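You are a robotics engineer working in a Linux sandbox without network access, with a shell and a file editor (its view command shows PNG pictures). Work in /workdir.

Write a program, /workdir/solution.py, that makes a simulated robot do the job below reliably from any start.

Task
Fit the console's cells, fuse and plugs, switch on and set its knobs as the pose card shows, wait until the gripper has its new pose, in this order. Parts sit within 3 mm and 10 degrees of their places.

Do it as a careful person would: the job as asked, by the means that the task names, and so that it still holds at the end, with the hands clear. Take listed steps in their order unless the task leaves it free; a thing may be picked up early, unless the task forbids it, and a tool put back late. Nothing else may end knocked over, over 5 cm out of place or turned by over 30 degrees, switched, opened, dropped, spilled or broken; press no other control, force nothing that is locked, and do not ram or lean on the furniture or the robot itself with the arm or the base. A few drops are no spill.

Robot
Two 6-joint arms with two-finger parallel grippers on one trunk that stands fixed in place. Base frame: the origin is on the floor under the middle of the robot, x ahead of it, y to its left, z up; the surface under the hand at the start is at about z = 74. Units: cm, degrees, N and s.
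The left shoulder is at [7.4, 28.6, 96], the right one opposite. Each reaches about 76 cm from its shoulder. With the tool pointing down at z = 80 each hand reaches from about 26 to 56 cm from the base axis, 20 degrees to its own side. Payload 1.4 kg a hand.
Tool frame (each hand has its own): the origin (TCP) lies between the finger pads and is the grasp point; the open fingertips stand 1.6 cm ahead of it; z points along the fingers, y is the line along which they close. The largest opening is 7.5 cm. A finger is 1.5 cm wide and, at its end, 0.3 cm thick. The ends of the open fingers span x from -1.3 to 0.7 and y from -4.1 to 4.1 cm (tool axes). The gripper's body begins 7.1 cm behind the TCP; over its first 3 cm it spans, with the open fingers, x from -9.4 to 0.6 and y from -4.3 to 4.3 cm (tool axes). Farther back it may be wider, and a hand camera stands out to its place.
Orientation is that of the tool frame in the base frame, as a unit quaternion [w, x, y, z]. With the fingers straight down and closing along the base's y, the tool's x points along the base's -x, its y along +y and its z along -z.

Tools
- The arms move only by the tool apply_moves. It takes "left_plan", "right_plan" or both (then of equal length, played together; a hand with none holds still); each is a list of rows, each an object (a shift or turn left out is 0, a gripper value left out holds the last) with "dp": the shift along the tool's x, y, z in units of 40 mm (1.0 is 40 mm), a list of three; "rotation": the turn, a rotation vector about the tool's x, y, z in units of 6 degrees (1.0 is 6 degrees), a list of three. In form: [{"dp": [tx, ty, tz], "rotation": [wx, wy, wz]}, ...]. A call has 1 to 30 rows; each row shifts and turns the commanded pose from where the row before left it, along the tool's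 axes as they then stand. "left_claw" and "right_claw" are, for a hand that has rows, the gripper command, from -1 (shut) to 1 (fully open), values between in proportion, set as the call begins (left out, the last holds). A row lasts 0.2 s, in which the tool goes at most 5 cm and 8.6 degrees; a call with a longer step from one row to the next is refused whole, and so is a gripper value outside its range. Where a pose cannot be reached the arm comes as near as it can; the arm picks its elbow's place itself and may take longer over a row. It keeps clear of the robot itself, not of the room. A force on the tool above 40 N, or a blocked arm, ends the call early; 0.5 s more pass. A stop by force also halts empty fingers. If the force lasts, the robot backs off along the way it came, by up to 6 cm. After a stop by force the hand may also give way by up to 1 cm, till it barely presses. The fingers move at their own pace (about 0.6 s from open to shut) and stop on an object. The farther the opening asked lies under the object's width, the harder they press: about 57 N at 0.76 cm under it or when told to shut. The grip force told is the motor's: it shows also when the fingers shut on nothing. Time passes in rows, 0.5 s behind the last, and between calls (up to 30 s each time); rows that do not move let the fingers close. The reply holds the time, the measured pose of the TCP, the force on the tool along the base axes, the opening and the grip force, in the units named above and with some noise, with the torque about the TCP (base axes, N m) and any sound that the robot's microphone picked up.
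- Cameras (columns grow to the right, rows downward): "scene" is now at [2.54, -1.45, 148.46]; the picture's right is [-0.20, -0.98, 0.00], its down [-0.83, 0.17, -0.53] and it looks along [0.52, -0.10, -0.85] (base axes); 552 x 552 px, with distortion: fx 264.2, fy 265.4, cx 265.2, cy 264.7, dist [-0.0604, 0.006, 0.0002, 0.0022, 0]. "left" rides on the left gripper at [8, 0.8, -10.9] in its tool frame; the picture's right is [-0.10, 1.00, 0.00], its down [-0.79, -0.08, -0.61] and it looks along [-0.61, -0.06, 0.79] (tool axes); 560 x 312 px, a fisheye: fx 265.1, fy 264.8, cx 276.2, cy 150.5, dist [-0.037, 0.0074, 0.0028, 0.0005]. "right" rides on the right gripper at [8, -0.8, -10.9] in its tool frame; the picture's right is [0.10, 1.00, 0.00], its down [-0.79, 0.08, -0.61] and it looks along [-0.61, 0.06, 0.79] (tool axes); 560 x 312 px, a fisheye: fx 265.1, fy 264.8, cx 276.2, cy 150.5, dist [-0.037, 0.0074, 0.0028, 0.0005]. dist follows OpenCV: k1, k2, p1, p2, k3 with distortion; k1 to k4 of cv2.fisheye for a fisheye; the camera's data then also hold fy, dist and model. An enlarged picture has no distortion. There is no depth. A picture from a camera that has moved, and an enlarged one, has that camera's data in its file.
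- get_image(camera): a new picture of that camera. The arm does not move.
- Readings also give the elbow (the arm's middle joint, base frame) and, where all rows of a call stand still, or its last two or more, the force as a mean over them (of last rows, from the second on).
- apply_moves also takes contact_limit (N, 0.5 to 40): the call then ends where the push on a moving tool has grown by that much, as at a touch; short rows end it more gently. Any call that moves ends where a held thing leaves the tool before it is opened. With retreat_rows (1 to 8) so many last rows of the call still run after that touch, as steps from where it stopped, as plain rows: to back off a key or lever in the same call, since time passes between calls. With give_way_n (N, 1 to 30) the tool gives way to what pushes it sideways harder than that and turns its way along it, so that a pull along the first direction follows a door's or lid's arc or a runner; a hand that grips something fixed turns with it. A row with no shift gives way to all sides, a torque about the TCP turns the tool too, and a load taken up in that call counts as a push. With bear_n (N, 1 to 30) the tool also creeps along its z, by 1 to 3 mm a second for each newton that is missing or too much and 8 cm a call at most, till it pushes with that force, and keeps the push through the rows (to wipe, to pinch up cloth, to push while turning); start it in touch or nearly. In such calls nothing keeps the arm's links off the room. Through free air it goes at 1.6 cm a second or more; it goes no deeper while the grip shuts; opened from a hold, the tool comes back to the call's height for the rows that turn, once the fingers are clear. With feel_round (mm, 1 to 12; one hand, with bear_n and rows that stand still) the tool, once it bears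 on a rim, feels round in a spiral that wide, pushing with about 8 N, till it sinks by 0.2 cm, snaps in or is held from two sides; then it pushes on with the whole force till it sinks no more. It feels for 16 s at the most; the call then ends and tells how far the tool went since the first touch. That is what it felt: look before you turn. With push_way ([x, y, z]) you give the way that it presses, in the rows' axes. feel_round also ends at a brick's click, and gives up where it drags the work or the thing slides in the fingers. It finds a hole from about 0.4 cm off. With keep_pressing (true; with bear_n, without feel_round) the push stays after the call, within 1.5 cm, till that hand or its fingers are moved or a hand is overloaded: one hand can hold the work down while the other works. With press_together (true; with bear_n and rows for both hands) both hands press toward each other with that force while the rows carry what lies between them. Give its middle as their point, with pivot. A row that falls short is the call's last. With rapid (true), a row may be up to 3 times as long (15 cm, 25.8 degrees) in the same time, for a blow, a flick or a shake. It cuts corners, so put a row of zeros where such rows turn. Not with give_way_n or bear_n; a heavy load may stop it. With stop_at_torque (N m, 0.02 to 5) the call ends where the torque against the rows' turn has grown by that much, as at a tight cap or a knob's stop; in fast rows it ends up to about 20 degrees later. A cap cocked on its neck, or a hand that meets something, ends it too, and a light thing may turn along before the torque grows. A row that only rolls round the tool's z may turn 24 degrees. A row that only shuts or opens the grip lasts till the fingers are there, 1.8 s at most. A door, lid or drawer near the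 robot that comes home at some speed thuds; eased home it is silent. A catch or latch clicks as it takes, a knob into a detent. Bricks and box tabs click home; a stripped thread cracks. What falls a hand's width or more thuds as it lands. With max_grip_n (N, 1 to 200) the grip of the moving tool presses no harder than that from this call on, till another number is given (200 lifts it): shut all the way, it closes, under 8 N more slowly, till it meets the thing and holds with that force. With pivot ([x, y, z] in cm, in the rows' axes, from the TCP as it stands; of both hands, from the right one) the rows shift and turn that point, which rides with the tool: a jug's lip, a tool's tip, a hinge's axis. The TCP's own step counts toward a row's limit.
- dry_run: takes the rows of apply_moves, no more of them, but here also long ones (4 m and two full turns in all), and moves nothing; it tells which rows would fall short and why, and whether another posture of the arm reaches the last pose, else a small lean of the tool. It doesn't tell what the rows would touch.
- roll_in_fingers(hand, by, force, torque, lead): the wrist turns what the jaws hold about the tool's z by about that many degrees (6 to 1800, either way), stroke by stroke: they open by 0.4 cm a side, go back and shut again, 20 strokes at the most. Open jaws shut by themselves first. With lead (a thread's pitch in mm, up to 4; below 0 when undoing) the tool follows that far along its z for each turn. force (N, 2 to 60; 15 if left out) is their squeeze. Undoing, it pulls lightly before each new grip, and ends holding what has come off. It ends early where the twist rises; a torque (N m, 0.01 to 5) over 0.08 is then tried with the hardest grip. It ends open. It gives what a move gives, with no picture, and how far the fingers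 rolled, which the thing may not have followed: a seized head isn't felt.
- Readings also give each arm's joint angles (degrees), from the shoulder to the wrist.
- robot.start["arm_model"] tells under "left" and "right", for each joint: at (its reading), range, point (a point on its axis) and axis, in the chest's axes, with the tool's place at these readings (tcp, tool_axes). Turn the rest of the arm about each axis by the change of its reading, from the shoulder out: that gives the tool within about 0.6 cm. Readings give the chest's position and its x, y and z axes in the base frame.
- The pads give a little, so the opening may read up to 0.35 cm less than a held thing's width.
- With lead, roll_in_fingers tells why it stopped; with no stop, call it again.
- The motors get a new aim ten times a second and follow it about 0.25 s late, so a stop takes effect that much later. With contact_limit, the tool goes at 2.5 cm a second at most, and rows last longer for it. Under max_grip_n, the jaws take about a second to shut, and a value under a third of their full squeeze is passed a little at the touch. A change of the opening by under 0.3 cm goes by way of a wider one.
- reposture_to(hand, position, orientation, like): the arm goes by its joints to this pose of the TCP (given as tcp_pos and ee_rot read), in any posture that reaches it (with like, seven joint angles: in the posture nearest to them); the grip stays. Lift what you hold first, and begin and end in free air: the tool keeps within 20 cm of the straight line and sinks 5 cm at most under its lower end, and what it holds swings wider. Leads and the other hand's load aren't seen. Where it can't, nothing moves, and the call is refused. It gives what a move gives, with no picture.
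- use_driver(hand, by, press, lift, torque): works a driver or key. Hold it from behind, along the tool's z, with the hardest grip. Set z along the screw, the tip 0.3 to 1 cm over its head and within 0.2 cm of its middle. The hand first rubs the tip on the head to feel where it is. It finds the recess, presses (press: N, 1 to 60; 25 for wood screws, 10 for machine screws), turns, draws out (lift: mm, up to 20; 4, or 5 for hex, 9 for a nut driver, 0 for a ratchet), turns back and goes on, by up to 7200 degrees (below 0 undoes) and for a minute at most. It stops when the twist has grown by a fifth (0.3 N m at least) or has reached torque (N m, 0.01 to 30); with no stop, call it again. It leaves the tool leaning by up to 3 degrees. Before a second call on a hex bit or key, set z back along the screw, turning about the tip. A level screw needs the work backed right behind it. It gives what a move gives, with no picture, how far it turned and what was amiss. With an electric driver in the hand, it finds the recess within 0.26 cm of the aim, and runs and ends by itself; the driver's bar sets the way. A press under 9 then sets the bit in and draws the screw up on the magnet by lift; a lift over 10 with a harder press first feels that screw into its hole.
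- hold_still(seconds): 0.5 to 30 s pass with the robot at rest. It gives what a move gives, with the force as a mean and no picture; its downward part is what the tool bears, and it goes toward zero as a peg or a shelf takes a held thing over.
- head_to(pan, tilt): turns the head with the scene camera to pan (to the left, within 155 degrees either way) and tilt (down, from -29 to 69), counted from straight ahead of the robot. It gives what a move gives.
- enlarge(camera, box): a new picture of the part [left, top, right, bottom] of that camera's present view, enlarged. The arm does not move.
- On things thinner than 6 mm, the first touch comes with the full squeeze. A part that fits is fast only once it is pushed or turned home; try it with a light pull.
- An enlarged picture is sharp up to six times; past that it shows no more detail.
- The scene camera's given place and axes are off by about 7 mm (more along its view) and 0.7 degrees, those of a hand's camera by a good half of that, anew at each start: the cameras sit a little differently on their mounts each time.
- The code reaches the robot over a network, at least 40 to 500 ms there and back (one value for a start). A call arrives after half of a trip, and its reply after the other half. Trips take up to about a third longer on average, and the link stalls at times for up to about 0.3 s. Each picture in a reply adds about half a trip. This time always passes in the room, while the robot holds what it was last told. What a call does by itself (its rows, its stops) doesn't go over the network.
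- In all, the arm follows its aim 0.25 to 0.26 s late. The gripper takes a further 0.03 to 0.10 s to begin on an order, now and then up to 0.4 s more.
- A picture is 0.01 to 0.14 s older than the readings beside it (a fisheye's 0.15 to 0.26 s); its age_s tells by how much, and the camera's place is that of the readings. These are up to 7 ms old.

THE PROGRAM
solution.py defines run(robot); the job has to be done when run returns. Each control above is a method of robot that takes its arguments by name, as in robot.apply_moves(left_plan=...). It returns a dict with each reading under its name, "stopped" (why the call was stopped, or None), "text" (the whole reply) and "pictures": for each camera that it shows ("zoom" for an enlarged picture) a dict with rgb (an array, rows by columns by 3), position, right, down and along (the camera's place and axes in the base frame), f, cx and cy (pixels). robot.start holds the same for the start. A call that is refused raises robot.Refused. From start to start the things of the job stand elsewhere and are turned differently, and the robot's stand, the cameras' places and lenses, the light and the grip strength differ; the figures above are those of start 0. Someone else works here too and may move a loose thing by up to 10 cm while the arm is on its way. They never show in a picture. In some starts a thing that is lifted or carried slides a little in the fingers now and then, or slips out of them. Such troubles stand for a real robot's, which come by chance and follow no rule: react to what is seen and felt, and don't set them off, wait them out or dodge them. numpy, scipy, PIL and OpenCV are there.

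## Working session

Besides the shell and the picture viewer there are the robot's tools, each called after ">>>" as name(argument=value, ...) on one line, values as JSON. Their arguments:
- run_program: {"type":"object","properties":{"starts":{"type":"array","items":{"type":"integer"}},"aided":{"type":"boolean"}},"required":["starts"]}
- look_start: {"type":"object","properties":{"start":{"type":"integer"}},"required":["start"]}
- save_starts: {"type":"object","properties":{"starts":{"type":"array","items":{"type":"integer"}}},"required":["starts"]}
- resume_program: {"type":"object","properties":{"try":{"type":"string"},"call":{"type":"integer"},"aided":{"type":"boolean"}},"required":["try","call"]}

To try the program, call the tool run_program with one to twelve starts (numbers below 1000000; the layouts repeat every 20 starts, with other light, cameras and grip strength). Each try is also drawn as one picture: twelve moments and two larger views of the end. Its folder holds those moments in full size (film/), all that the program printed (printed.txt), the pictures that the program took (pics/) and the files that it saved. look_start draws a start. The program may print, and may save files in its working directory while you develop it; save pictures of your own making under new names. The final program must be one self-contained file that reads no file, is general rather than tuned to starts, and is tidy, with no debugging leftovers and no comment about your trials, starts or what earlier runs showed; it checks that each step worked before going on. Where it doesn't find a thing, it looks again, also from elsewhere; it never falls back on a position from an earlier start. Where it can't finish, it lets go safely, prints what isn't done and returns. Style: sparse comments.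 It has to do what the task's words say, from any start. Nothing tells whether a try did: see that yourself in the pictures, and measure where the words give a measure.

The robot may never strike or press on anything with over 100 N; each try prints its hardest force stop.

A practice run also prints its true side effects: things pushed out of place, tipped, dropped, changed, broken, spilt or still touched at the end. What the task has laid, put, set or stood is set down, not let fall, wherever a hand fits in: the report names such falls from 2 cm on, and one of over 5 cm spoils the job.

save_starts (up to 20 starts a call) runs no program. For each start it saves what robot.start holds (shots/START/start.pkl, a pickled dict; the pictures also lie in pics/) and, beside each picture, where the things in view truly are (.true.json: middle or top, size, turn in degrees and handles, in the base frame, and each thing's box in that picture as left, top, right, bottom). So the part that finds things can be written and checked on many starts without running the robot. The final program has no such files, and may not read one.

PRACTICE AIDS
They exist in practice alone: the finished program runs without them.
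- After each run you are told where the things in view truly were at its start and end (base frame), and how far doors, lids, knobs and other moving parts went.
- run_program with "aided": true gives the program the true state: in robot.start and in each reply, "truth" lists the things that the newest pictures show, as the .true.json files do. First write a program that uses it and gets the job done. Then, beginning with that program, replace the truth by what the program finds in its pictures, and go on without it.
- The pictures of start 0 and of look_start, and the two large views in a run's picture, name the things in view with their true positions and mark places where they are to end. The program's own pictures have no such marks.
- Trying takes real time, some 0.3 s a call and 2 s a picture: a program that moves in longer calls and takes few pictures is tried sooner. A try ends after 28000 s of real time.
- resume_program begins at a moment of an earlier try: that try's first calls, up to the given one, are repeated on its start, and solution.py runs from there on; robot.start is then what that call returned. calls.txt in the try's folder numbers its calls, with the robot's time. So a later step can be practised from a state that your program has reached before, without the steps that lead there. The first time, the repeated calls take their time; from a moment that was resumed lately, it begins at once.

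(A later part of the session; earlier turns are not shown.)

View /workdir/pics/all_scene.png

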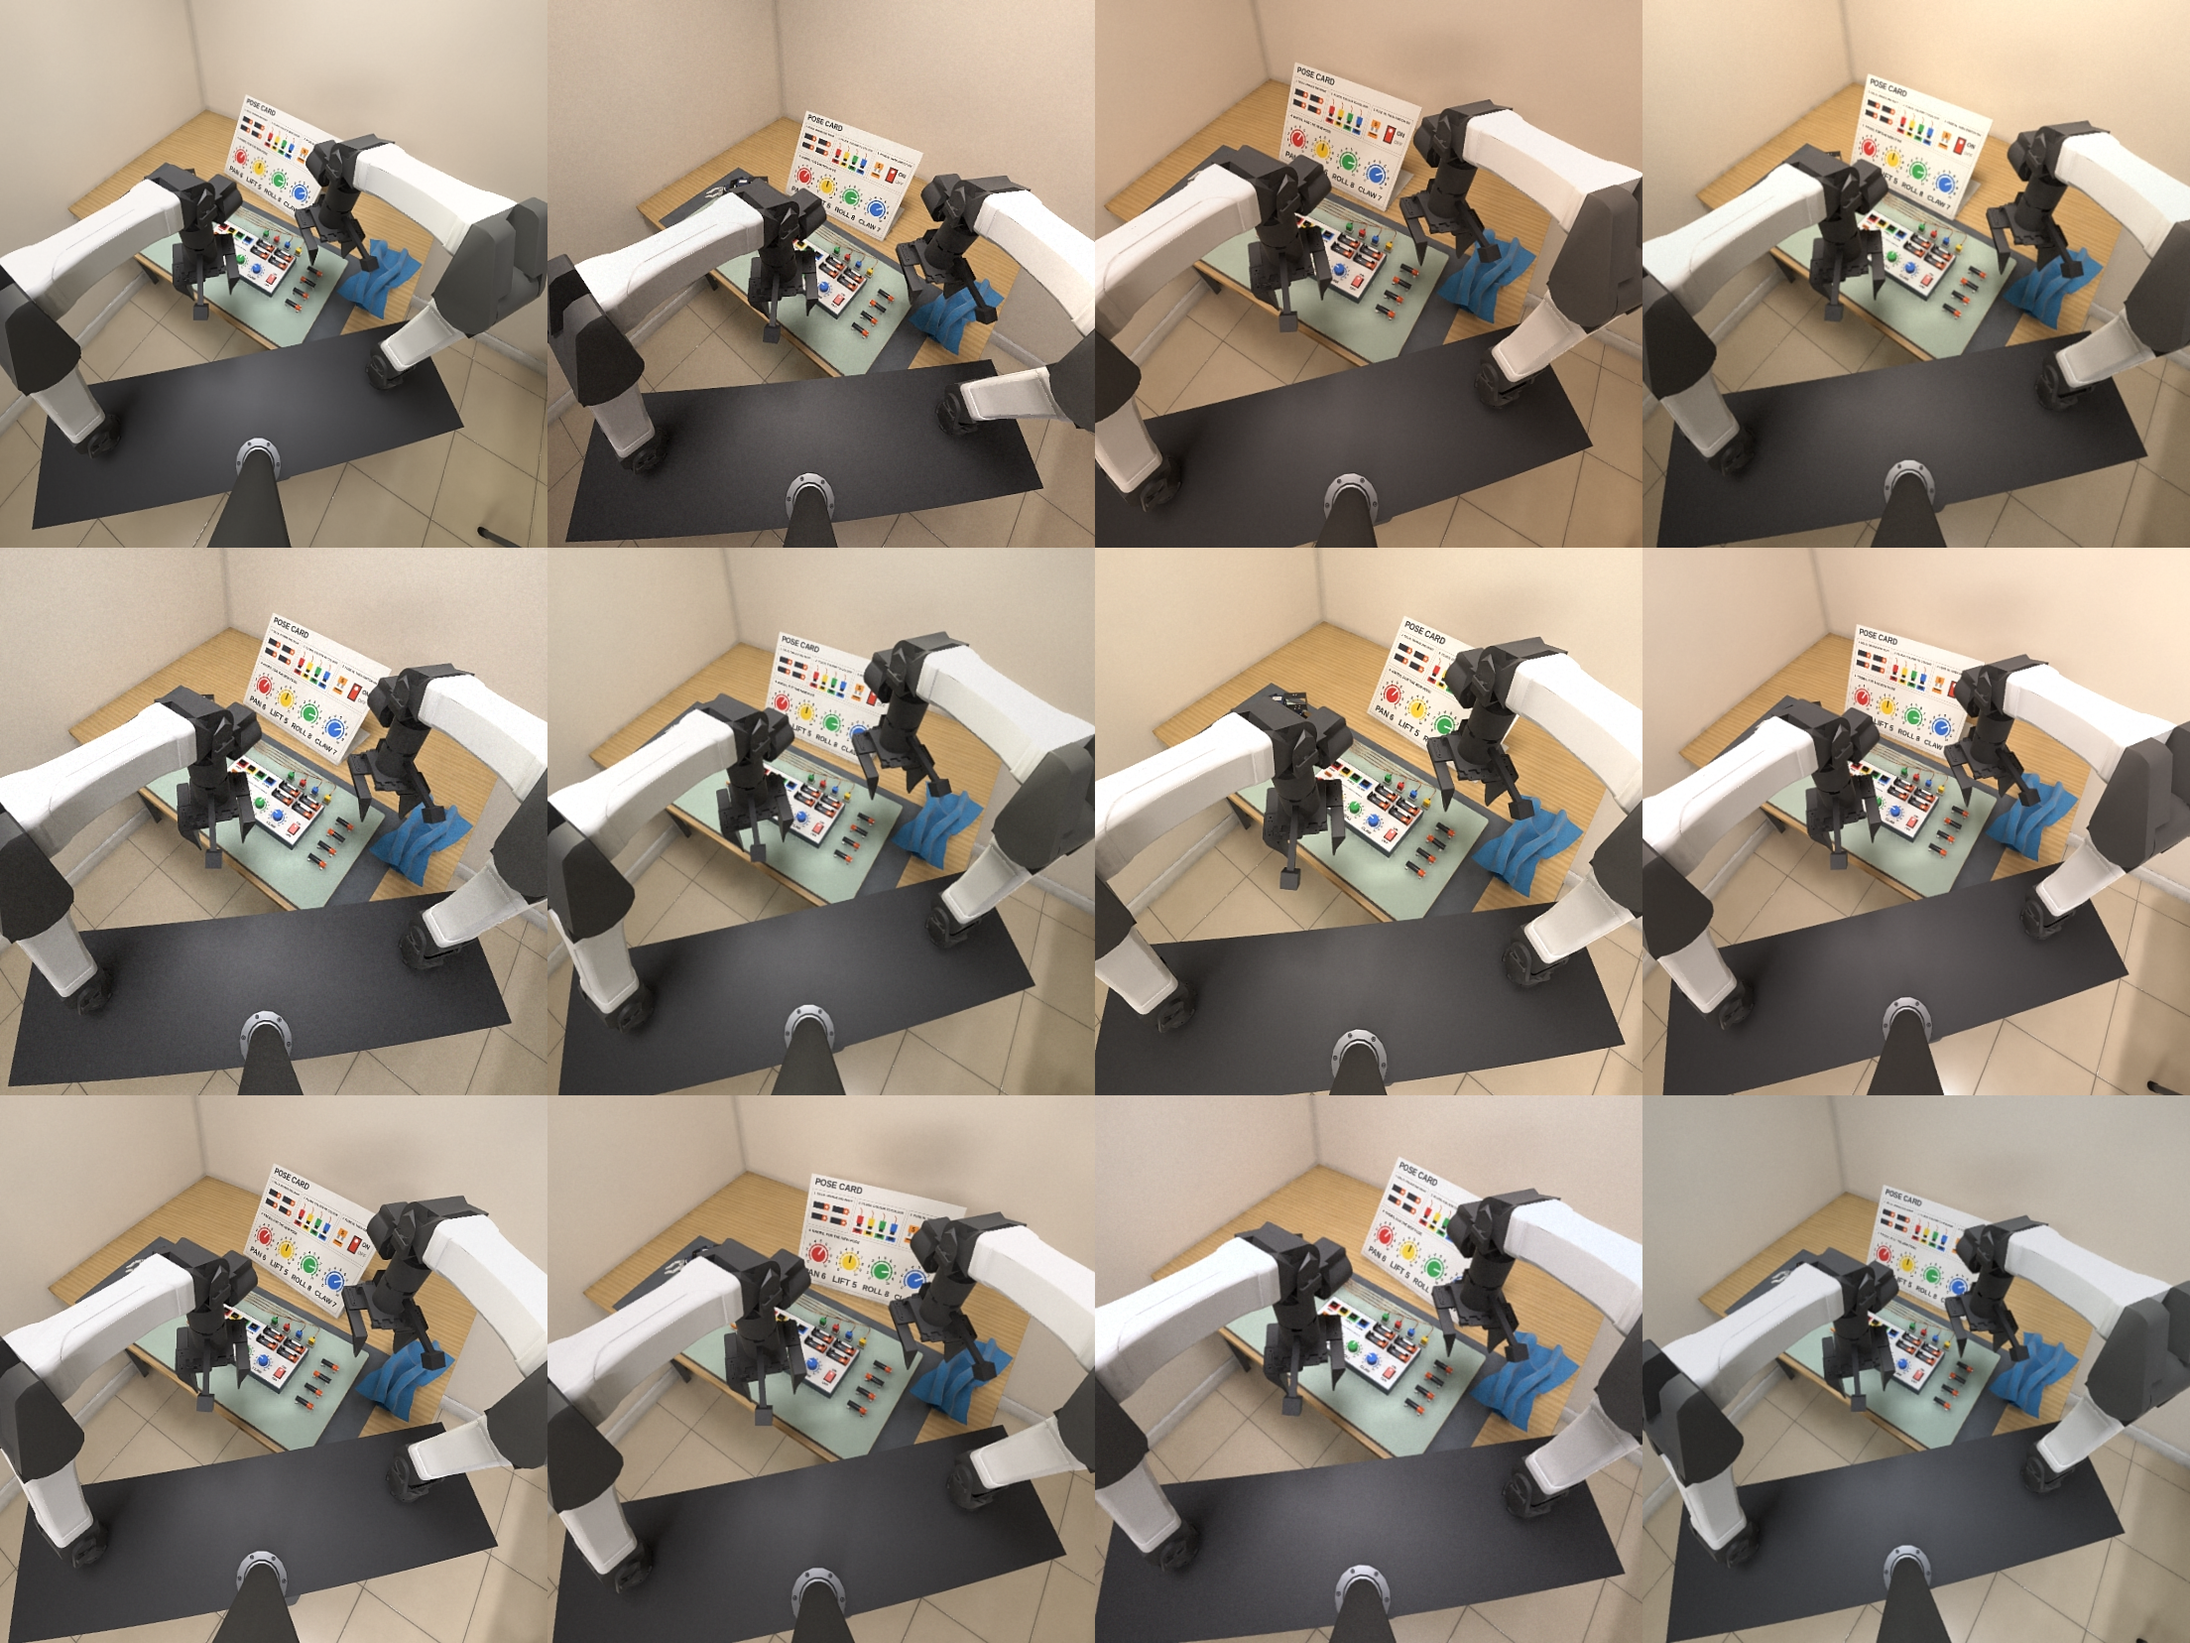

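```bash
cd /workdir; mkdir -p dev; cat > solution.py <<'EOF'
import numpy as np, pickle
from PIL import Image
def run(robot):
    print(dir(robot))
    r=robot.apply_moves(left_plan=[{"dp":[0,1,0]}]*7, right_plan=[{"dp":[0,-0.7,0]}]*7)
    print(r['text']); print(r.keys())
    r=robot.head_to(pan=-8,tilt=55)
    print(r['text'])
    r=robot.get_image(camera='scene')
    print(r['text'])
    for box in [[180,130,400,350],[220,200,340,320],[230,90,370,230],[215,215,275,275],[255,235,315,295],[275,260,335,320],[150,150,290,290]]:
        r=robot.enlarge(camera='scene',box=box)
        print(r['text'], {k:(v if k!='rgb' else v.shape) for k,v in r['pictures']['zoom'].items()})
    r=robot.enlarge(camera='left',box=[180,50,380,250])
    print(r['text'], {k:(v if k!='rgb' else v.shape) for k,v in r['pictures']['zoom'].items()})
EOF
```

```text
(no output)
```

>>> run_program(starts=[0], aided=true)

```text
start 0: the program ran to its end; ended at 9 s after 11 calls; force stops 0; side effects: none; picture: runs/003_start0/film.png
truly, at the start (base frame, cm): console cell middle [39.3, -26.6, 76.0], turned -135.0 degrees; console cell middle [36.1, -23.4, 76.0], turned 45.0 degrees; console cell middle [32.9, -20.2, 76.0], turned -135.0 degrees; console cell middle [29.8, -17.0, 76.0], turned -135.0 degrees; console fuse middle [60.1, 10.6, 75.9], turned -135.0 degrees; red servo plug middle [53.1, -17.3, 76.4], turned -135.0 degrees; yellow servo plug middle [47.2, -23.3, 76.4], turned -135.0 degrees; green servo plug middle [56.1, -14.4, 76.4], turned -135.0 degrees; blue servo plug middle [50.1, -20.3, 76.4], turned -135.0 degrees; trainer arm middle [77.9, 5.5, 77.9], turned 45.0 degrees; console switch middle [38.0, -12.1, 78.7], turned to -12.0 degrees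 (shut -12.0, open 12.0); claw dial middle [41.9, -8.4, 79.4], turned to 54.0 degrees (shut 0.0, open 270.0); roll dial middle [46.2, -4.2, 79.4], turned to 135.0 degrees (shut 0.0, open 270.0); lift dial middle [50.4, 0.1, 79.4], turned to 0.0 degrees (shut 0.0, open 270.0); servo console middle [49.1, -6.0, 77.3], turned -135.0 degrees; blue wiping cloth middle [34.4, -46.8, 75.4], its own corners [[35.5, -63.6, 74.1], [49.1, -50.3, 74.1], [32.1, -31.7, 74.1], [20.5, -42.4, 74.1]], 45% lying open
truly, at the end (base frame, cm): console cell middle [39.3, -26.6, 76.0], turned -135.0 degrees; console cell middle [36.1, -23.4, 76.0], turned 45.0 degrees; console cell middle [32.9, -20.2, 76.0], turned -135.0 degrees; console cell middle [29.8, -17.0, 76.0], turned -135.0 degrees; console fuse middle [60.1, 10.6, 75.9], turned -135.0 degrees; red servo plug middle [53.1, -17.3, 76.4], turned -135.0 degrees; yellow servo plug middle [47.2, -23.3, 76.4], turned -135.0 degrees; green servo plug middle [56.1, -14.4, 76.4], turned -135.0 degrees; blue servo plug middle [50.1, -20.3, 76.4], turned -135.0 degrees; trainer arm middle [77.9, 5.5, 77.9], turned 45.0 degrees; blue wiping cloth middle [34.4, -46.8, 75.4], its own corners [[35.5, -63.6, 74.1], [49.1, -50.3, 74.1], [32.1, -31.7, 74.1], [20.5, -42.4, 74.1]], 45% lying open; console switch middle [38.0, -12.1, 78.7], turned to -12.0 degrees (shut -12.0, open 12.0); claw dial middle [41.9, -8.4, 79.4], turned to 54.0 degrees (shut 0.0, open 270.0); pan dial middle [54.7, 4.3, 79.4], turned to 54.0 degrees (shut 0.0, open 270.0); lift dial middle [50.4, 0.1, 79.4], turned to 0.0 degrees (shut 0.0, open 270.0); roll dial middle [46.2, -4.2, 79.4], turned to 135.0 degrees (shut 0.0, open 270.0)
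truly, parts that move: console switch turns from -12 (shut) to 12 (open) degrees: -12 at the start, -12 to -12 on the way, -12 at the end; claw dial turns from 0 (shut) to 270 (open) degrees: 54 at the start, 54 to 54 on the way, 54 at the end; roll dial turns from 0 (shut) to 270 (open) degrees: 135 at the start, 135 to 135 on the way, 135 at the end; lift dial turns from 0 (shut) to 270 (open) degrees: 0 at the start, 0 to 0 on the way, 0 at the end; pan dial turns from 0 (shut) to 270 (open) degrees: 54 at the start, 54 to 54 on the way, 54 at the end
0, 0.0, 0.0], [0.0, 1.0, 0.0], [0.0, 0.0, 1.0]]
head pan, tilt: [-8.0, 55.1]
taken
2.44 times; it has an f, cx and cy of its own {'position': array([  2.99,  -1.08, 148.88]), 'right': array([-0.1399, -0.9902,  0.    ]), 'down': array([-0.8121,  0.1147, -0.5722]), 'along': array([ 0.5665, -0.08  , -0.8201]), 'f': 645.4, 'cx': 213.6, 'cy': 339.0, 'age_s': 0.022, 'rgb': (552, 552, 3)}
4.57 times; it has an f, cx and cy of its own {'position': array([  2.99,  -1.08, 148.88]), 'right': array([-0.1399, -0.9902,  0.    ]), 'down': array([-0.8121,  0.1147, -0.5722]), 'along': array([ 0.5665, -0.08  , -0.8201]), 'f': 1207.1, 'cx': 208.0, 'cy': 297.6, 'age_s': 0.051, 'rgb': (552, 552, 3)}
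3.79 times; it has an f, cx and cy of its own {'position': array([  2.99,  -1.08, 148.88]), 'right': array([-0.1399, -0.9902,  0.    ]), 'down': array([-0.8121,  0.1147, -0.5722]), 'along': array([ 0.5665, -0.08  , -0.8201]), 'f': 1002.2, 'cx': 140.1, 'cy': 683.2, 'age_s': 0.023, 'rgb': (552, 552, 3)}
9.14 times; it has an f, cx and cy of its own {'position': array([  2.99,  -1.08, 148.88]), 'right': array([-0.1399, -0.9902,  0.    ]), 'down': array([-0.8121,  0.1147, -0.5722]), 'along': array([ 0.5665, -0.08  , -0.8201]), 'f': 2416.0, 'cx': 462.3, 'cy': 456.5, 'age_s': 0.043, 'rgb': (552, 552, 3)}
9.19 times; it has an f, cx and cy of its own {'position': array([  2.99,  -1.08, 148.88]), 'right': array([-0.1399, -0.9902,  0.    ]), 'down': array([-0.8121,  0.1147, -0.5722]), 'along': array([ 0.5665, -0.08  , -0.8201]), 'f': 2427.7, 'cx': 93.5, 'cy': 273.3, 'age_s': 0.028, 'rgb': (552, 552, 3)}
9.14 times; it has an f, cx and cy of its own {'position': array([  2.99,  -1.08, 148.88]), 'right': array([-0.1399, -0.9902,  0.    ]), 'down': array([-0.8121,  0.1147, -0.5722]), 'along': array([ 0.5665, -0.08  , -0.8201]), 'f': 2416.0, 'cx': -89.7, 'cy': 44.3, 'age_s': 0.038, 'rgb': (552, 552, 3)}
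3.85 times; it has an f, cx and cy of its own {'position': array([  2.99,  -1.08, 148.88]), 'right': array([-0.1399, -0.9902,  0.    ]), 'down': array([-0.8121,  0.1147, -0.5722]), 'along': array([ 0.5665, -0.08  , -0.8201]), 'f': 1016.9, 'cx': 455.7, 'cy': 452.2, 'age_s': 0.037, 'rgb': (552, 552, 3)}
2.48 times; it has an f, cx and cy of its own {'position': array([ 19.35,  32.02, 108.61]), 'right': array([0.0989, 0.9951, 0.0073]), 'down': array([ 0.7836, -0.0824,  0.6157]), 'along': array([ 0.6133, -0.0551, -0.7879]), 'f': 658.3, 'cx': 268.0, 'cy': 281.5, 'age_s': 0.203, 'rgb': (560, 560, 3)}
```

```bash
cd /workdir; ls -R runs/003_start0; head -c 3500 runs/003_start0/printed.txt; cat runs/003_start0/calls.txt
```

```text
runs/003_start0:
calls.txt
film
film.png
pics
printed.txt
solution.py

runs/003_start0/film:
00_0s.png
01_0s.png
02_0s.png
03_4s.png
04_4s.png
05_4s.png
06_4s.png
07_4s.png
08_4s.png
09_9s.png
10_9s.png
11_9s.png

runs/003_start0/pics:
000_left.json
000_left.png
000_right.json
000_right.png
000_scene.json
000_scene.png
003_scene.json
003_scene.png
004_zoom.json
004_zoom.png
005_zoom.json
005_zoom.png
006_zoom.json
006_zoom.png
007_zoom.json
007_zoom.png
008_zoom.json
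008_zoom.png
009_zoom.json
009_zoom.png
010_zoom.json
010_zoom.png
011_zoom.json
011_zoom.png
['Refused', '__class__', '__delattr__', '__dict__', '__dir__', '__doc__', '__eq__', '__firstlineno__', '__format__', '__ge__', '__getattr__', '__getattribute__', '__getstate__', '__gt__', '__hash__', '__init__', '__init_subclass__', '__le__', '__lt__', '__module__', '__ne__', '__new__', '__reduce__', '__reduce_ex__', '__repr__', '__setattr__', '__sizeof__', '__static_attributes__', '__str__', '__subclasshook__', '__weakref__', '_answer', '_n', 'start']
time: 2.1
left_tcp_pos: [27.51, 31.32, 97.76]
left_ee_rot: [0.003, 0.001, 1.0, 0.003]
left_force: [1.6, 0.2, 1.3]
left_torque: [0.04, 0.02, 0.01]
left_grip_width: 7.49
left_grasp_force: 0.1
left_joint angles: [-2.7, -3.0, 0.0, 108.0, 74.7, 90.3, -2.8]
left_elbow: [6.57, 30.01, 122.4]
right_tcp_pos: [31.08, -42.9, 97.7]
right_ee_rot: [-0.005, 0.002, 1.0, 0.005]
right_force: [-1.1, 0.8, -0.9]
right_torque: [0.05, -0.03, -0.04]
right_grip_width: 7.49
right_grasp_force: 0.1
right_joint angles: [-23.8, 11.5, 0.0, 92.7, 76.6, 89.7, -23.6]
right_elbow: [12.7, -32.91, 121.91]
left joints allow a turn about the tool's z of: [120.0, -130.0]
right joints allow a turn about the tool's z of: [150.0, -90.0]
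chest position: [0.01, 0.01, 96.01]
chest axes: [[1.0, 0.0, 0.0], [0.0, 1.0, 0.0], [0.0, 0.0, 1.0]]
head pan, tilt: [-11.4, 58.3]
dict_keys(['stopped', 'text', 'time', 'left_tcp_pos', 'left_ee_rot', 'left_force', 'left_torque', 'left_grip_width', 'left_grasp_force', 'left_joint angles', 'left_elbow', 'right_tcp_pos', 'right_ee_rot', 'right_force', 'right_torque', 'right_grip_width', 'right_grasp_force', 'right_joint angles', 'right_elbow', "left joints allow a turn about the tool's z of", "right joints allow a turn about the tool's z of", 'chest position', 'chest axes', 'head pan, tilt', 'truth', 'pictures'])
time: 3.6
left_tcp_pos: [27.49, 31.34, 97.76]
left_ee_rot: [0.002, 0.0, 1.0, 0.003]
left_force: [0.5, 0.1, -0.3]
left_torque: [0.01, 0.0, 0.01]
left_grip_width: 7.49
left_grasp_force: 0.0
left_joint angles: [-2.7, -3.0, 0.0, 108.1, 74.7, 90.3, -2.8]
left_elbow: [6.57, 30.01, 122.4]
right_tcp_pos: [31.09, -42.91, 97.7]
right_ee_rot: [-0.005, 0.002, 1.0, 0.005]
right_force: [-0.7, 1.0, -1.2]
right_torque: [0.0, -0.03, 0.0]
right_grip_width: 7.49
right_grasp_force: 0.1
right_joint angles: [-23.8, 11.5, 0.0, 92.6, 76.6, 89.7, -23.6]
right_elbow: [12.7, -32.91, 121.91]
chest position: [0.01, 0.01, 96.01]
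chest axes: [[1.0, 0.0, 0.0], [0.0, 1.0, 0.0], [0.0, 0.0, 1.0]]
head pan, tilt: [-8.0, 55.1]
taken
2.44 times; it has an f, cx and cy of its own {'position': array([  2.99,  -1.08, 148.88]), 'right': array([-0.1399, -0.9902,  0.    ]), 'down': array([-0.8121,  0.1147, -0.5722]), 'along': array([ 0.5665, -0.08  , -0.8201]), 'f': 645.4, 'cx': 213.6, 'cy': 339.0, 'age_s': 0.022, 'rgb': (552, 552, 3)}
4.57 times; it has an f, cx and cy of its own {'position': array([  2.99,  -1.08, 148.88]), 'right': array([-0.1399, -0.9902,  0.    ]), 'down': array([-0.8121,  0.1147, -0.5722]), 'along': array([ 0.5665, -0.08  , -0.8201]), 'f': 1207.1, 'cx': 208.0, 'cy': 297.6, 'age_s': 0.051, 'rgb': (552, 552, 3)}
3.79 times; it has an f, cx and cy of its own {'position': array([  2.99,  -1.08, 148.88]), 'right': array([-0.1399, -0.9902,  0.    ]), 'down': array([-0.8121,  0.1147, -0.5722]), 'along': array([ 0.5665, -0.08  , -0.8201]), 'f': 1002.2, 'cx': 140.1, 'cy': 683.2, 'age_s': 0.023, 'rgb': (552, 552, 3)}
9.14 times; it has an f, cx and cy of its own {'position': array([  2.99,  -1.08, 148.88]), 'right': array([-1 2.1 s apply_moves
2 3.6 s head_to
3 4.0 s get_image
4 4.6 s enlarge
5 5.3 s enlarge
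6 6.0 s enlarge
7 6.6 s enlarge
8 7.2 s enlarge
9 7.8 s enlarge
10 8.4 s enlarge
11 9.0 s enlarge
```

View /workdir/runs/003_start0/pics/004_zoom.png

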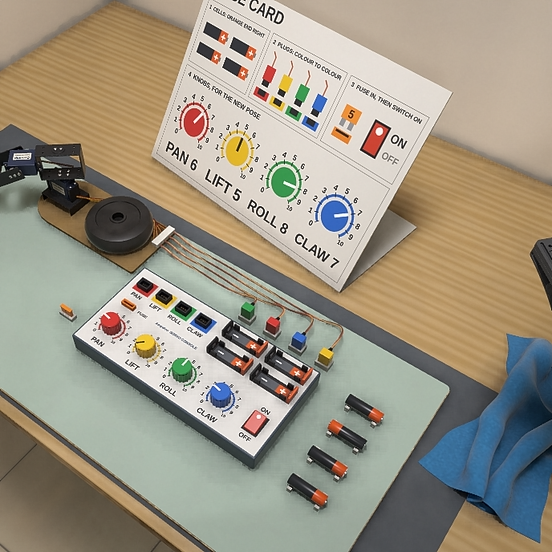

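View /workdir/runs/003_start0/pics/005_zoom.png

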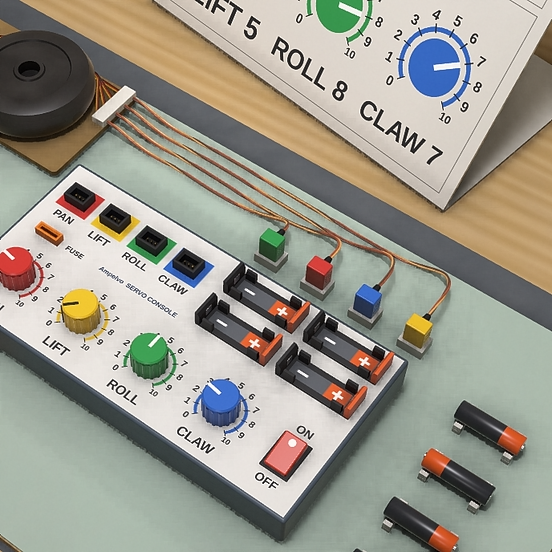

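View /workdir/runs/003_start0/pics/006_zoom.png

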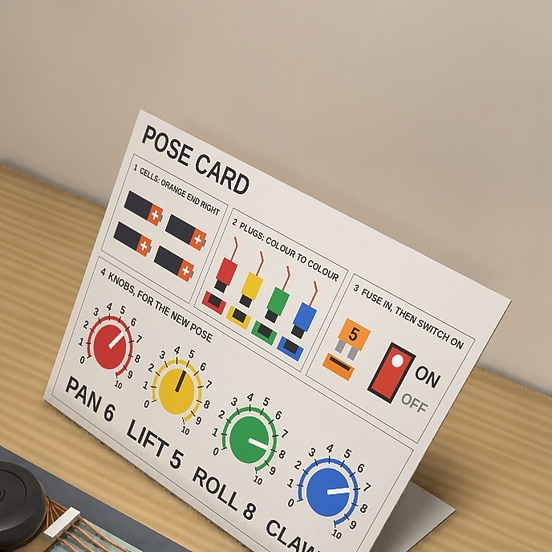

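View /workdir/runs/003_start0/pics/010_zoom.png

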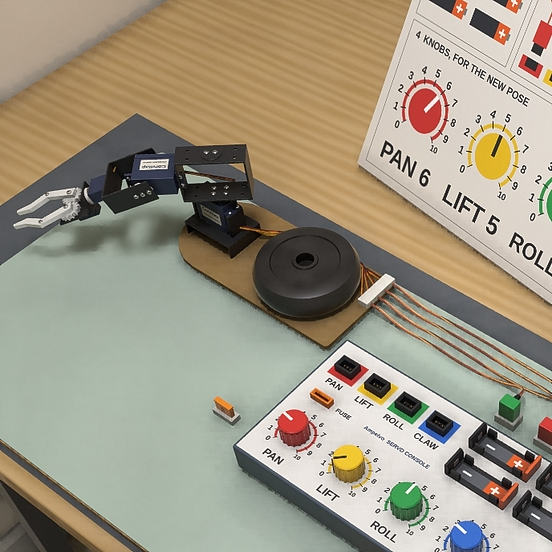

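View /workdir/runs/003_start0/film.png

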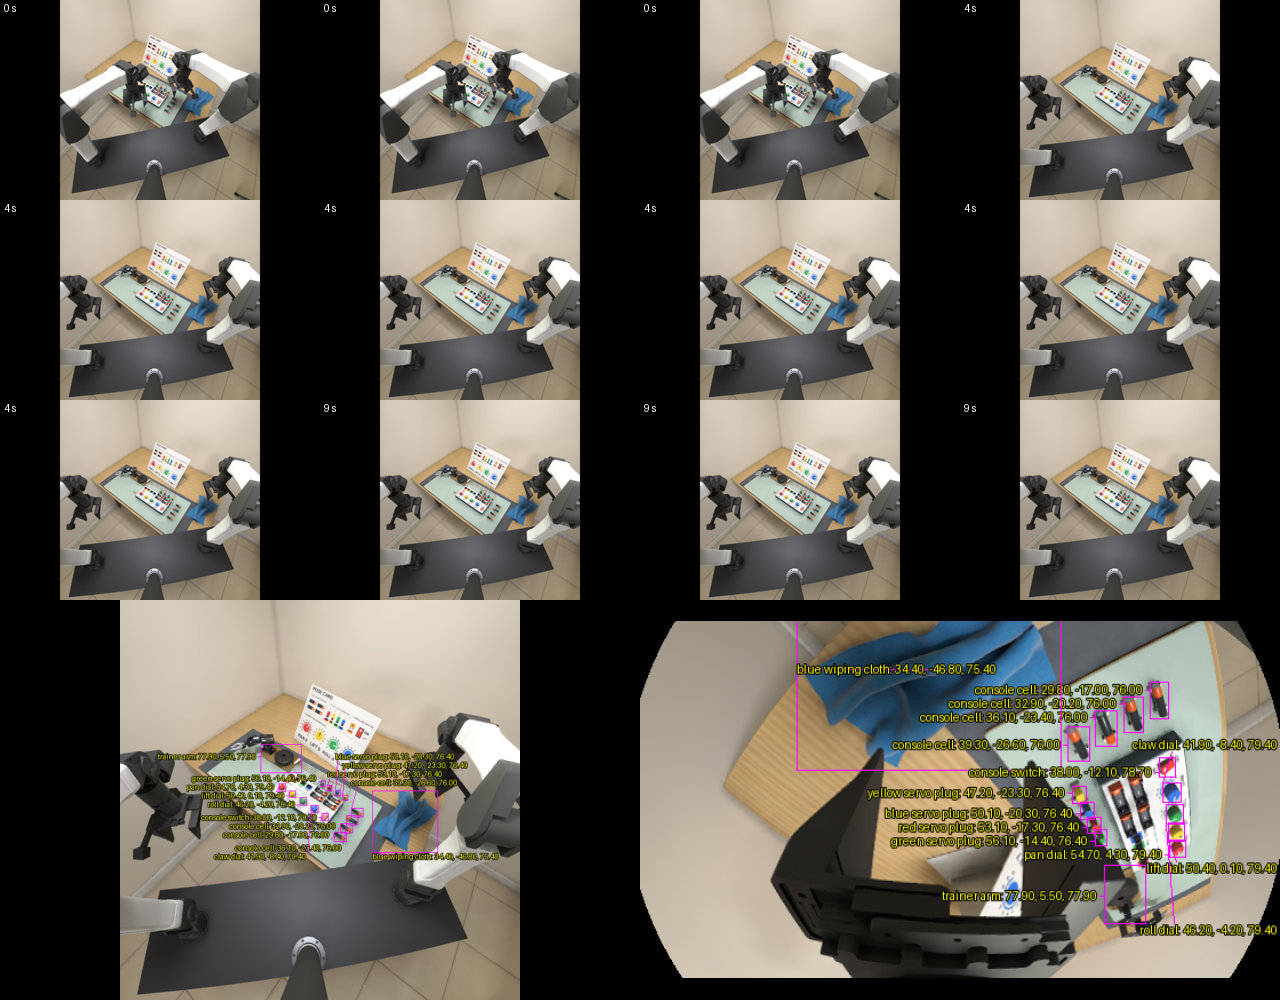

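```bash
cd /workdir
cat > dev/kin.py <<'EOF'
import numpy as np, pickle
from scipy.spatial.transform import Rotation as Rot
from scipy.optimize import least_squares
def fk(m,q,chest=np.array([0,0,96.])):
    R=np.eye(3);t=np.zeros(3)
    for i in range(7):
        a=np.array(m['axis'][i]);p=np.array(m['point'][i])
        if not a.any(): continue
        r=Rot.from_rotvec(a/np.linalg.norm(a)*np.radians(q[i]-m['at'][i])).as_matrix()
        t=t+R@(p-r@p);R=R@r
    return R@np.array(m['tcp'])+t+chest, R@np.array(m['tool_axes']).T
def ik(m,p,R,q0=None):
    idx=[0,1,3,4,5,6]
    lo=np.array([m['range'][i][0] for i in idx]);hi=np.array([m['range'][i][1] for i in idx])
    def f(x):
        q=np.zeros(7);q[idx]=x
        pp,RR=fk(m,q)
        return np.r_[pp-p,20*Rot.from_matrix(RR@R.T).as_rotvec()]
    best=None
    for j7 in (0,-100,100):
        x0=np.array(m['at'])[idx];x0[5]=j7
        s=least_squares(f,x0,bounds=(lo,hi))
        if best is None or s.cost<best.cost: best=s
    return best.x,np.sqrt(2*best.cost)
def toolR(az,lean,roll=0):
    # az: azimuth of the tool's -x; lean: tip swung outward along az
    R0=np.diag([-1.,1,-1])
    return Rot.from_euler('z',az,degrees=True).as_matrix()@Rot.from_euler('y',-lean,degrees=True).as_matrix()@Rot.from_euler('x',roll,degrees=True).as_matrix()@R0
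U=np.array([-1,-1,0])/2**.5;V=np.array([1,-1,0])/2**.5;C=np.array([49.1,-6.0,0])
def W(u,v,z): return C+u*U+v*V+np.array([0,0,z])
if __name__=='__main__':
    d=pickle.load(open('/workdir/shots/0/start.pkl','rb'));M=d['arm_model']
    np.set_printoptions(precision=0,suppress=True)
    for name,p in dict(pan_sock=W(-12.3,5.3,81),claw_sock=W(-2.4,5.3,81),fusehold=W(-12.3,1.5,80),fuse=W(-19.5,-4,77),green=W(1,10.9,77.5),pan=W(-11.2,-3.3,80),lift=W(-5.2,-3.3,80),roll=W(.8,-3.3,80),claw=W(6.8,-3.3,80),bay=W(4.5,5.5,80)).items():
        for h,az in (('right',45),('left',-45),('left',45),('left',-135),('right',-45),('right',135)):
            for lean in range(0,50,5):
                q,e=ik(M[h],p,toolR(az,lean))
                if e<0.05: print(name,h,az,'lean',lean,q);break
EOF
python3 dev/kin.py
```

```text
pan_sock right 45 lean 35 [ 26.  77.  23.  46.  79. -16.]
pan_sock left -45 lean 40 [ 27.  71.  39.  32.  79. -14.]
claw_sock right 45 lean 15 [ 24.  67.  40.  60.  85. -20.]
claw_sock left -45 lean 35 [37. 68. 42. 36. 86. -6.]
claw_sock right -45 lean 15 [ 24.  75.  23.  77. 104.  69.]
claw_sock right 135 lean 0 [  29.   69.   36.   75.   90. -106.]
fusehold right 45 lean 35 [ 29.  69.  41.  35.  81. -13.]
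fusehold left -45 lean 30 [ 27.  71.  36.  44.  81. -16.]
fuse left -45 lean 25 [ 18.  71.  42.  45.  79. -24.]
fuse left 45 lean 35 [ 25.  85.  14.  68. 123.  66.]
green right 45 lean 10 [ 18.  74.  32.  65.  85. -27.]
green left -45 lean 45 [41. 80. 30. 25. 87. -3.]
green right -45 lean 10 [16. 74. 33. 68. 99. 61.]
green right 135 lean 0 [  22.   65.   51.   64.   90. -113.]
pan right 45 lean 30 [34. 68. 43. 40. 85. -9.]
pan left -45 lean 20 [ 27.  66.  44.  51.  84. -17.]
pan left 45 lean 30 [ 32.  80.  16.  77. 119.  76.]
lift right 45 lean 15 [ 34.  68.  39.  58.  87. -11.]
lift left -45 lean 15 [ 34.  68.  39.  58.  87. -11.]
lift left 45 lean 20 [ 36.  79.  16.  81. 110.  80.]
lift left -135 lean 0 [ 39.  79.  17.  83.  90. -96.]
lift right -45 lean 20 [ 36.  80.  15.  82. 110.  80.]
lift right 135 lean 0 [ 39.  79.  18.  83.  90. -96.]
roll right 45 lean 0 [ 34.  70.  36.  74.  90. -11.]
roll left -45 lean 10 [41. 81. 14. 76. 89. -4.]
roll left 45 lean 10 [ 39.  77.  21.  81. 100.  84.]
roll left -135 lean 0 [ 45.  75.  27.  78.  90. -90.]
roll right -45 lean 0 [28. 58. 60. 63. 90. 73.]
roll right 135 lean 0 [ 38.  53.  69.  58.  90. -97.]
claw right 45 lean 0 [ 32.  51.  73.  56.  90. -13.]
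claw left -45 lean 10 [47. 77. 21. 72. 90.  2.]
claw left 45 lean 0 [42. 75. 26. 79. 90. 87.]
claw left -135 lean 0 [ 52.  81.  14.  85.  90. -83.]
claw right -45 lean 0 [25. 44. 85. 51. 90. 70.]
claw right 135 lean 0 [ 37.  40.  93.  47.  90. -98.]
bay right 45 lean 0 [ 23.  65.  45.  69.  90. -22.]
bay left -45 lean 35 [44. 67. 46. 32. 90. -0.]
bay right -45 lean 0 [16. 58. 59. 63. 90. 61.]
bay right 135 lean 0 [  26.   49.   76.   55.   90. -109.]
```

```bash
cd /workdir; ls . dev runs
cat > dev/lib0.py <<'EOF'
import numpy as np, pickle, json, cv2
from scipy.spatial.transform import Rotation as Rot
np.set_printoptions(precision=2,suppress=True,linewidth=160)
U=np.array([-1,-1,0])/2**.5;V=np.array([1,-1,0])/2**.5;C=np.array([49.1,-6.0,0])
def W(u,v,z): return C+u*U+v*V+np.array([0,0,z])
def toolR(az,lean,roll=0):
    R0=np.diag([-1.,1,-1])
    return Rot.from_euler('z',az,degrees=True).as_matrix()@Rot.from_euler('y',-lean,degrees=True).as_matrix()@Rot.from_euler('x',roll,degrees=True).as_matrix()@R0
def pose(r,h):
    q=r[h+'_ee_rot']
    return np.array(r[h+'_tcp_pos']),Rot.from_quat([q[1],q[2],q[3],q[0]]).as_matrix()
class Arm:
    def __init__(s,robot,h):
        s.robot=robot;s.h=h;s.r=robot.start
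        s.p,s.R=pose(robot.start,h)
    def rows(s,p,R,step=3.0,turn=6.0,n=None):
        rv=Rot.from_matrix(s.R.T@R).as_rotvec()
        if n is None: n=int(max(1,np.ceil(np.linalg.norm(p-s.p)/step),np.ceil(np.degrees(np.linalg.norm(rv))/turn)))
        rows=[];Rc=s.R
        for i in range(n):
            rows.append({'dp':(Rc.T@(p-s.p)/n/4).tolist(),'rotation':(np.degrees(rv)/n/6).tolist()})
            Rc=Rc@Rot.from_rotvec(rv/n).as_matrix()
        return rows
    def go(s,p,R=None,claw=None,step=3.0,turn=6.0,n=None,still=0,**kw):
        R=s.R if R is None else R
        rows=s.rows(p,R,step,turn,n)+[{'dp':[0,0,0]}]*still
        for i in range(0,len(rows),30):
            a={s.h+'_plan':rows[i:i+30]}
            if claw is not None:a[s.h+'_claw']=claw
            s.r=s.robot.apply_moves(**a,**kw)
        s.p,s.R=np.array(p),R
        return s.r
    def report(s,tag=''):
        p,R=pose(s.r,s.h)
        print(tag,'t',s.r['time'],'pos',p,'err',p-s.p,np.degrees(Rot.from_matrix(R@s.R.T).as_rotvec()),'F',s.r[s.h+'_force'],'w',s.r[s.h+'_grip_width'],'q',s.r[s.h+'_joint angles'],s.r['stopped'],s.r.get('sound',''))
EOF
cat dev/lib0.py > solution.py; cat >> solution.py <<'EOF'
def run(robot):
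    L=Arm(robot,'left');R=Arm(robot,'right')
    L.go(np.array([27,31,98.]));L.report()
    def look(A,boxes):
        robot.get_image(camera=A.h)
        for b in boxes: robot.enlarge(camera=A.h,box=b)
    R.go(W(17,3,88),toolR(45,0));R.report('cells');look(R,[[156,0,396,240]])
    R.go(W(21.5,3.1,81),toolR(45,0));R.report('cells');look(R,[[186,40,366,220]])
    R.go(W(11,3,86),toolR(45,0));R.report('bays');look(R,[[156,0,396,240]])
    R.go(W(8,4,84),toolR(45,0));R.report('bays');look(R,[[186,40,366,220]])
    R.go(W(9.4,10.9,82),toolR(45,10));R.report('plug');look(R,[[186,40,366,220]])
    R.go(W(9.4,10.9,88),toolR(45,10))
    R.go(W(-2.4,5.3,84),toolR(45,25));R.report('sock');look(R,[[186,40,366,220]])
    R.go(W(-9,5.3,84),toolR(45,33));R.report('sock');look(R,[[186,40,366,220]])
    R.go(W(4,4,88),toolR(45,10))
    R.go(W(5,4,85),toolR(-45,0));R.report('bays side');look(R,[[156,0,396,240]])
    R.go(W(21.5,3.1,83),toolR(-45,0));R.report('cells side');look(R,[[156,0,396,240]])
    R.go(np.array([31,-42,98.]),toolR(0,0))
    L.go(W(-19.5,-4,90),toolR(-45,27));L.report()
    L.go(W(-19.5,-4,80),toolR(-45,27));L.report('fuse');look(L,[[186,40,366,220]])
    L.go(W(-19.5,-4,86),toolR(-45,27))
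    L.go(W(-12.3,1.5,84),toolR(-45,33));L.report('holder');look(L,[[156,0,396,240]])
EOF
```

```text
.:
dev
pics
runs
shots
solution.py
start0

dev:
kin.py

runs:
002_start1
003_start0
```

>>> run_program(starts=[0])

```text
start 0: the program ran to its end; ended at 49 s after 39 calls; force stops 0; side effects: none; picture: runs/004_start0/film.png
truly, at the start (base frame, cm): console cell middle [39.3, -26.6, 76.0], turned -135.0 degrees; console cell middle [36.1, -23.4, 76.0], turned 45.0 degrees; console cell middle [32.9, -20.2, 76.0], turned -135.0 degrees; console cell middle [29.8, -17.0, 76.0], turned -135.0 degrees; console fuse middle [60.1, 10.6, 75.9], turned -135.0 degrees; red servo plug middle [53.1, -17.3, 76.4], turned -135.0 degrees; yellow servo plug middle [47.2, -23.3, 76.4], turned -135.0 degrees; green servo plug middle [56.1, -14.4, 76.4], turned -135.0 degrees; blue servo plug middle [50.1, -20.3, 76.4], turned -135.0 degrees; trainer arm middle [77.9, 5.5, 77.9], turned 45.0 degrees; console switch middle [38.0, -12.1, 78.7], turned to -12.0 degrees (shut -12.0, open 12.0); claw dial middle [41.9, -8.4, 79.4], turned to 54.0 degrees (shut 0.0, open 270.0); roll dial middle [46.2, -4.2, 79.4], turned to 135.0 degrees (shut 0.0, open 270.0); lift dial middle [50.4, 0.1, 79.4], turned to 0.0 degrees (shut 0.0, open 270.0); servo console middle [49.1, -6.0, 77.3], turned -135.0 degrees; blue wiping cloth middle [34.4, -46.8, 75.4], its own corners [[35.5, -63.6, 74.1], [49.1, -50.3, 74.1], [32.1, -31.7, 74.1], [20.5, -42.4, 74.1]], 45% lying open
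truly, at the end (base frame, cm): console cell middle [39.3, -26.6, 76.0], turned -135.0 degrees; console cell middle [36.1, -23.4, 76.0], turned 45.0 degrees; console cell middle [32.9, -20.2, 76.0], turned -135.0 degrees; console cell middle [29.8, -17.0, 76.0], turned -135.0 degrees; console fuse middle [60.1, 10.6, 75.9], turned -135.0 degrees; red servo plug middle [53.1, -17.3, 76.4], turned -135.0 degrees; yellow servo plug middle [47.2, -23.3, 76.4], turned -135.0 degrees; green servo plug middle [56.1, -14.4, 76.4], turned -135.0 degrees; blue servo plug middle [50.1, -20.3, 76.4], turned -135.0 degrees; trainer arm middle [77.9, 5.5, 77.9], turned 45.0 degrees; pan dial middle [54.7, 4.3, 79.4], turned to 54.0 degrees (shut 0.0, open 270.0); trainer project board middle [56.9, 1.8, 74.9], turned -135.0 degrees; lift dial middle [50.4, 0.1, 79.4], turned to 0.0 degrees (shut 0.0, open 270.0); servo console middle [49.1, -6.0, 77.3], turned -135.0 degrees; roll dial middle [46.2, -4.2, 79.4], turned to 135.0 degrees (shut 0.0, open 270.0); roll servo lead middle [64.0, -10.3, 75.5]
truly, parts that move: console switch turns from -12 (shut) to 12 (open) degrees: -12 at the start, -12 to -12 on the way, -12 at the end; claw dial turns from 0 (shut) to 270 (open) degrees: 54 at the start, 54 to 54 on the way, 54 at the end; roll dial turns from 0 (shut) to 270 (open) degrees: 135 at the start, 135 to 135 on the way, 135 at the end; lift dial turns from 0 (shut) to 270 (open) degrees: 0 at the start, 0 to 0 on the way, 0 at the end; pan dial turns from 0 (shut) to 270 (open) degrees: 54 at the start, 54 to 54 on the way, 54 at the end
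 t 2.7 pos [27.14 30.97 98.02] err [ 0.14 -0.03  0.02] [0.57 0.23 0.12] F [1.5, 0.1, 1.1] w 7.49 q [-1.9, -4.0, 0.0, 108.3, 75.3, 90.3, -2.1] None 
cells t 5.2 pos [ 38.74 -20.25  88.05] err [-0.46 -0.11  0.05] [ 0.04  0.51 -0.69] F [-1.9, -0.8, -0.1] w 7.49 q [19.6, 27.5, 0.0, 93.2, 59.8, 89.8, -24.7] None 
cells t 8.0 pos [ 36.05 -22.98  81.04] err [-0.04  0.41  0.04] [ 0.17  0.19 -0.23] F [1.4, 0.3, 0.3] w 7.49 q [16.9, 27.1, 0.0, 111.6, 41.4, 89.8, -27.9] None 
bays t 10.9 pos [ 43.41 -15.96  86.24] err [-0.03 -0.06  0.24] [ 0.3  -0.12  0.03] F [-2.6, -2.1, -0.8] w 7.49 q [22.9, 41.0, 0.0, 75.7, 63.1, 89.8, -22.1] None 
bays t 13.4 pos [ 46.39 -14.58  84.25] err [ 0.12 -0.09  0.25] [ 0.3  -0.12  0.03] F [-2.5, -1.1, -0.8] w 7.49 q [23.0, 50.4, 0.0, 63.6, 65.7, 89.8, -22.0] None 
plug t 16.0 pos [ 50.06 -20.39  81.38] err [-0.1  -0.04 -0.62] [-0.54  0.97 -0.28] F [0.6, 0.8, -0.5] w 7.49 q [13.4, 48.2, 0.0, 73.5, 50.8, 85.1, -31.1] None 
sock t 20.4 pos [54.32 -8.55 84.43] err [-0.22 -0.5   0.43] [-0.73  0.11 -0.26] F [-1.0, 0.1, -0.1] w 7.49 q [22.9, 50.8, 0.0, 63.2, 43.1, 81.4, -20.2] None 
sock t 23.3 pos [59.42 -3.72 84.96] err [ 0.21 -0.34  0.96] [-0.41 -0.86 -0.33] F [1.8, 0.3, 0.2] w 7.49 q [24.6, 61.6, 0.0, 44.5, 42.0, 79.8, -17.4] None 
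bays side t 30.6 pos [ 48.43 -12.19  85.02] err [0.04 0.17 0.02] [ 0.02 -0.26  0.69] F [0.7, 1.0, 0.5] w 7.49 q [17.9, 51.9, 0.0, 59.3, 68.6, 90.0, 62.2] None 
cells side t 34.0 pos [ 36.1  -23.16  82.95] err [ 0.01  0.23 -0.05] [-0.08  0.41 -0.13] F [2.5, 0.5, -0.3] w 7.49 q [6.4, 22.7, 0.0, 113.1, 44.5, 90.0, 51.5] None 
 t 42.0 pos [59.78 11.38 90.84] err [-0.28  0.76  0.84] [ 0.14 -0.81  1.91] F [-0.4, 0.5, -0.6] w 7.49 q [17.6, 67.2, 0.0, 17.9, 69.5, 79.1, -23.1] None 
fuse t 43.7 pos [59.38 11.45 79.01] err [-0.68  0.83 -0.99] [1.   1.49 1.74] F [5.2, -1.0, 0.2] w 7.49 q [17.7, 65.3, 0.0, 48.2, 43.6, 79.1, -23.3] None 
holder t 47.9 pos [58.25  2.31 83.88] err [-0.61  0.67 -0.12] [0.63 0.68 0.88] F [0.2, -0.4, 0.0] w 7.49 q [26.4, 62.1, 0.0, 45.6, 41.6, 80.6, -15.2] None
```

```bash
cd /workdir; cat > dev/mont.py <<'EOF'
import sys
from PIL import Image, ImageDraw
def mont(files,out,cols=3,rot=False,scale=1.0):
    ims=[Image.open(f).convert('RGB') for f in files]
    if rot: ims=[i.rotate(180) for i in ims]
    if scale!=1: ims=[i.resize((int(i.width*scale),int(i.height*scale)),Image.LANCZOS) for i in ims]
    w=max(i.width for i in ims);h=max(i.height for i in ims)
    M=Image.new('RGB',(w*min(cols,len(ims)),h*((len(ims)+cols-1)//cols)))
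    for k,(i,f) in enumerate(zip(ims,files)):
        ImageDraw.Draw(i).text((3,3),f.split('/')[-1],fill=(255,0,255))
        M.paste(i,(w*(k%cols),h*(k//cols)))
    M.save(out)
if __name__=='__main__':
    a=sys.argv[1:];cols=3;rot=False;scale=1
    while a[0].startswith('-'):
        if a[0]=='-r':rot=True;a=a[1:]
        elif a[0]=='-c':cols=int(a[1]);a=a[2:]
        elif a[0]=='-s':scale=float(a[1]);a=a[2:]
    mont(a,'/workdir/pics/m.png',cols,rot,scale)
EOF
ls runs/004_start0/pics/*zoom.png; python3 dev/mont.py -r $(ls runs/004_start0/pics/*zoom.png | head -6); cp pics/m.png pics/m1.png; python3 dev/mont.py -r $(ls runs/004_start0/pics/*zoom.png | tail -n +7)
```

```text
runs/004_start0/pics/005_zoom.png
runs/004_start0/pics/008_zoom.png
runs/004_start0/pics/012_zoom.png
runs/004_start0/pics/015_zoom.png
runs/004_start0/pics/019_zoom.png
runs/004_start0/pics/023_zoom.png
runs/004_start0/pics/027_zoom.png
runs/004_start0/pics/032_zoom.png
runs/004_start0/pics/036_zoom.png
runs/004_start0/pics/043_zoom.png
runs/004_start0/pics/047_zoom.png
```

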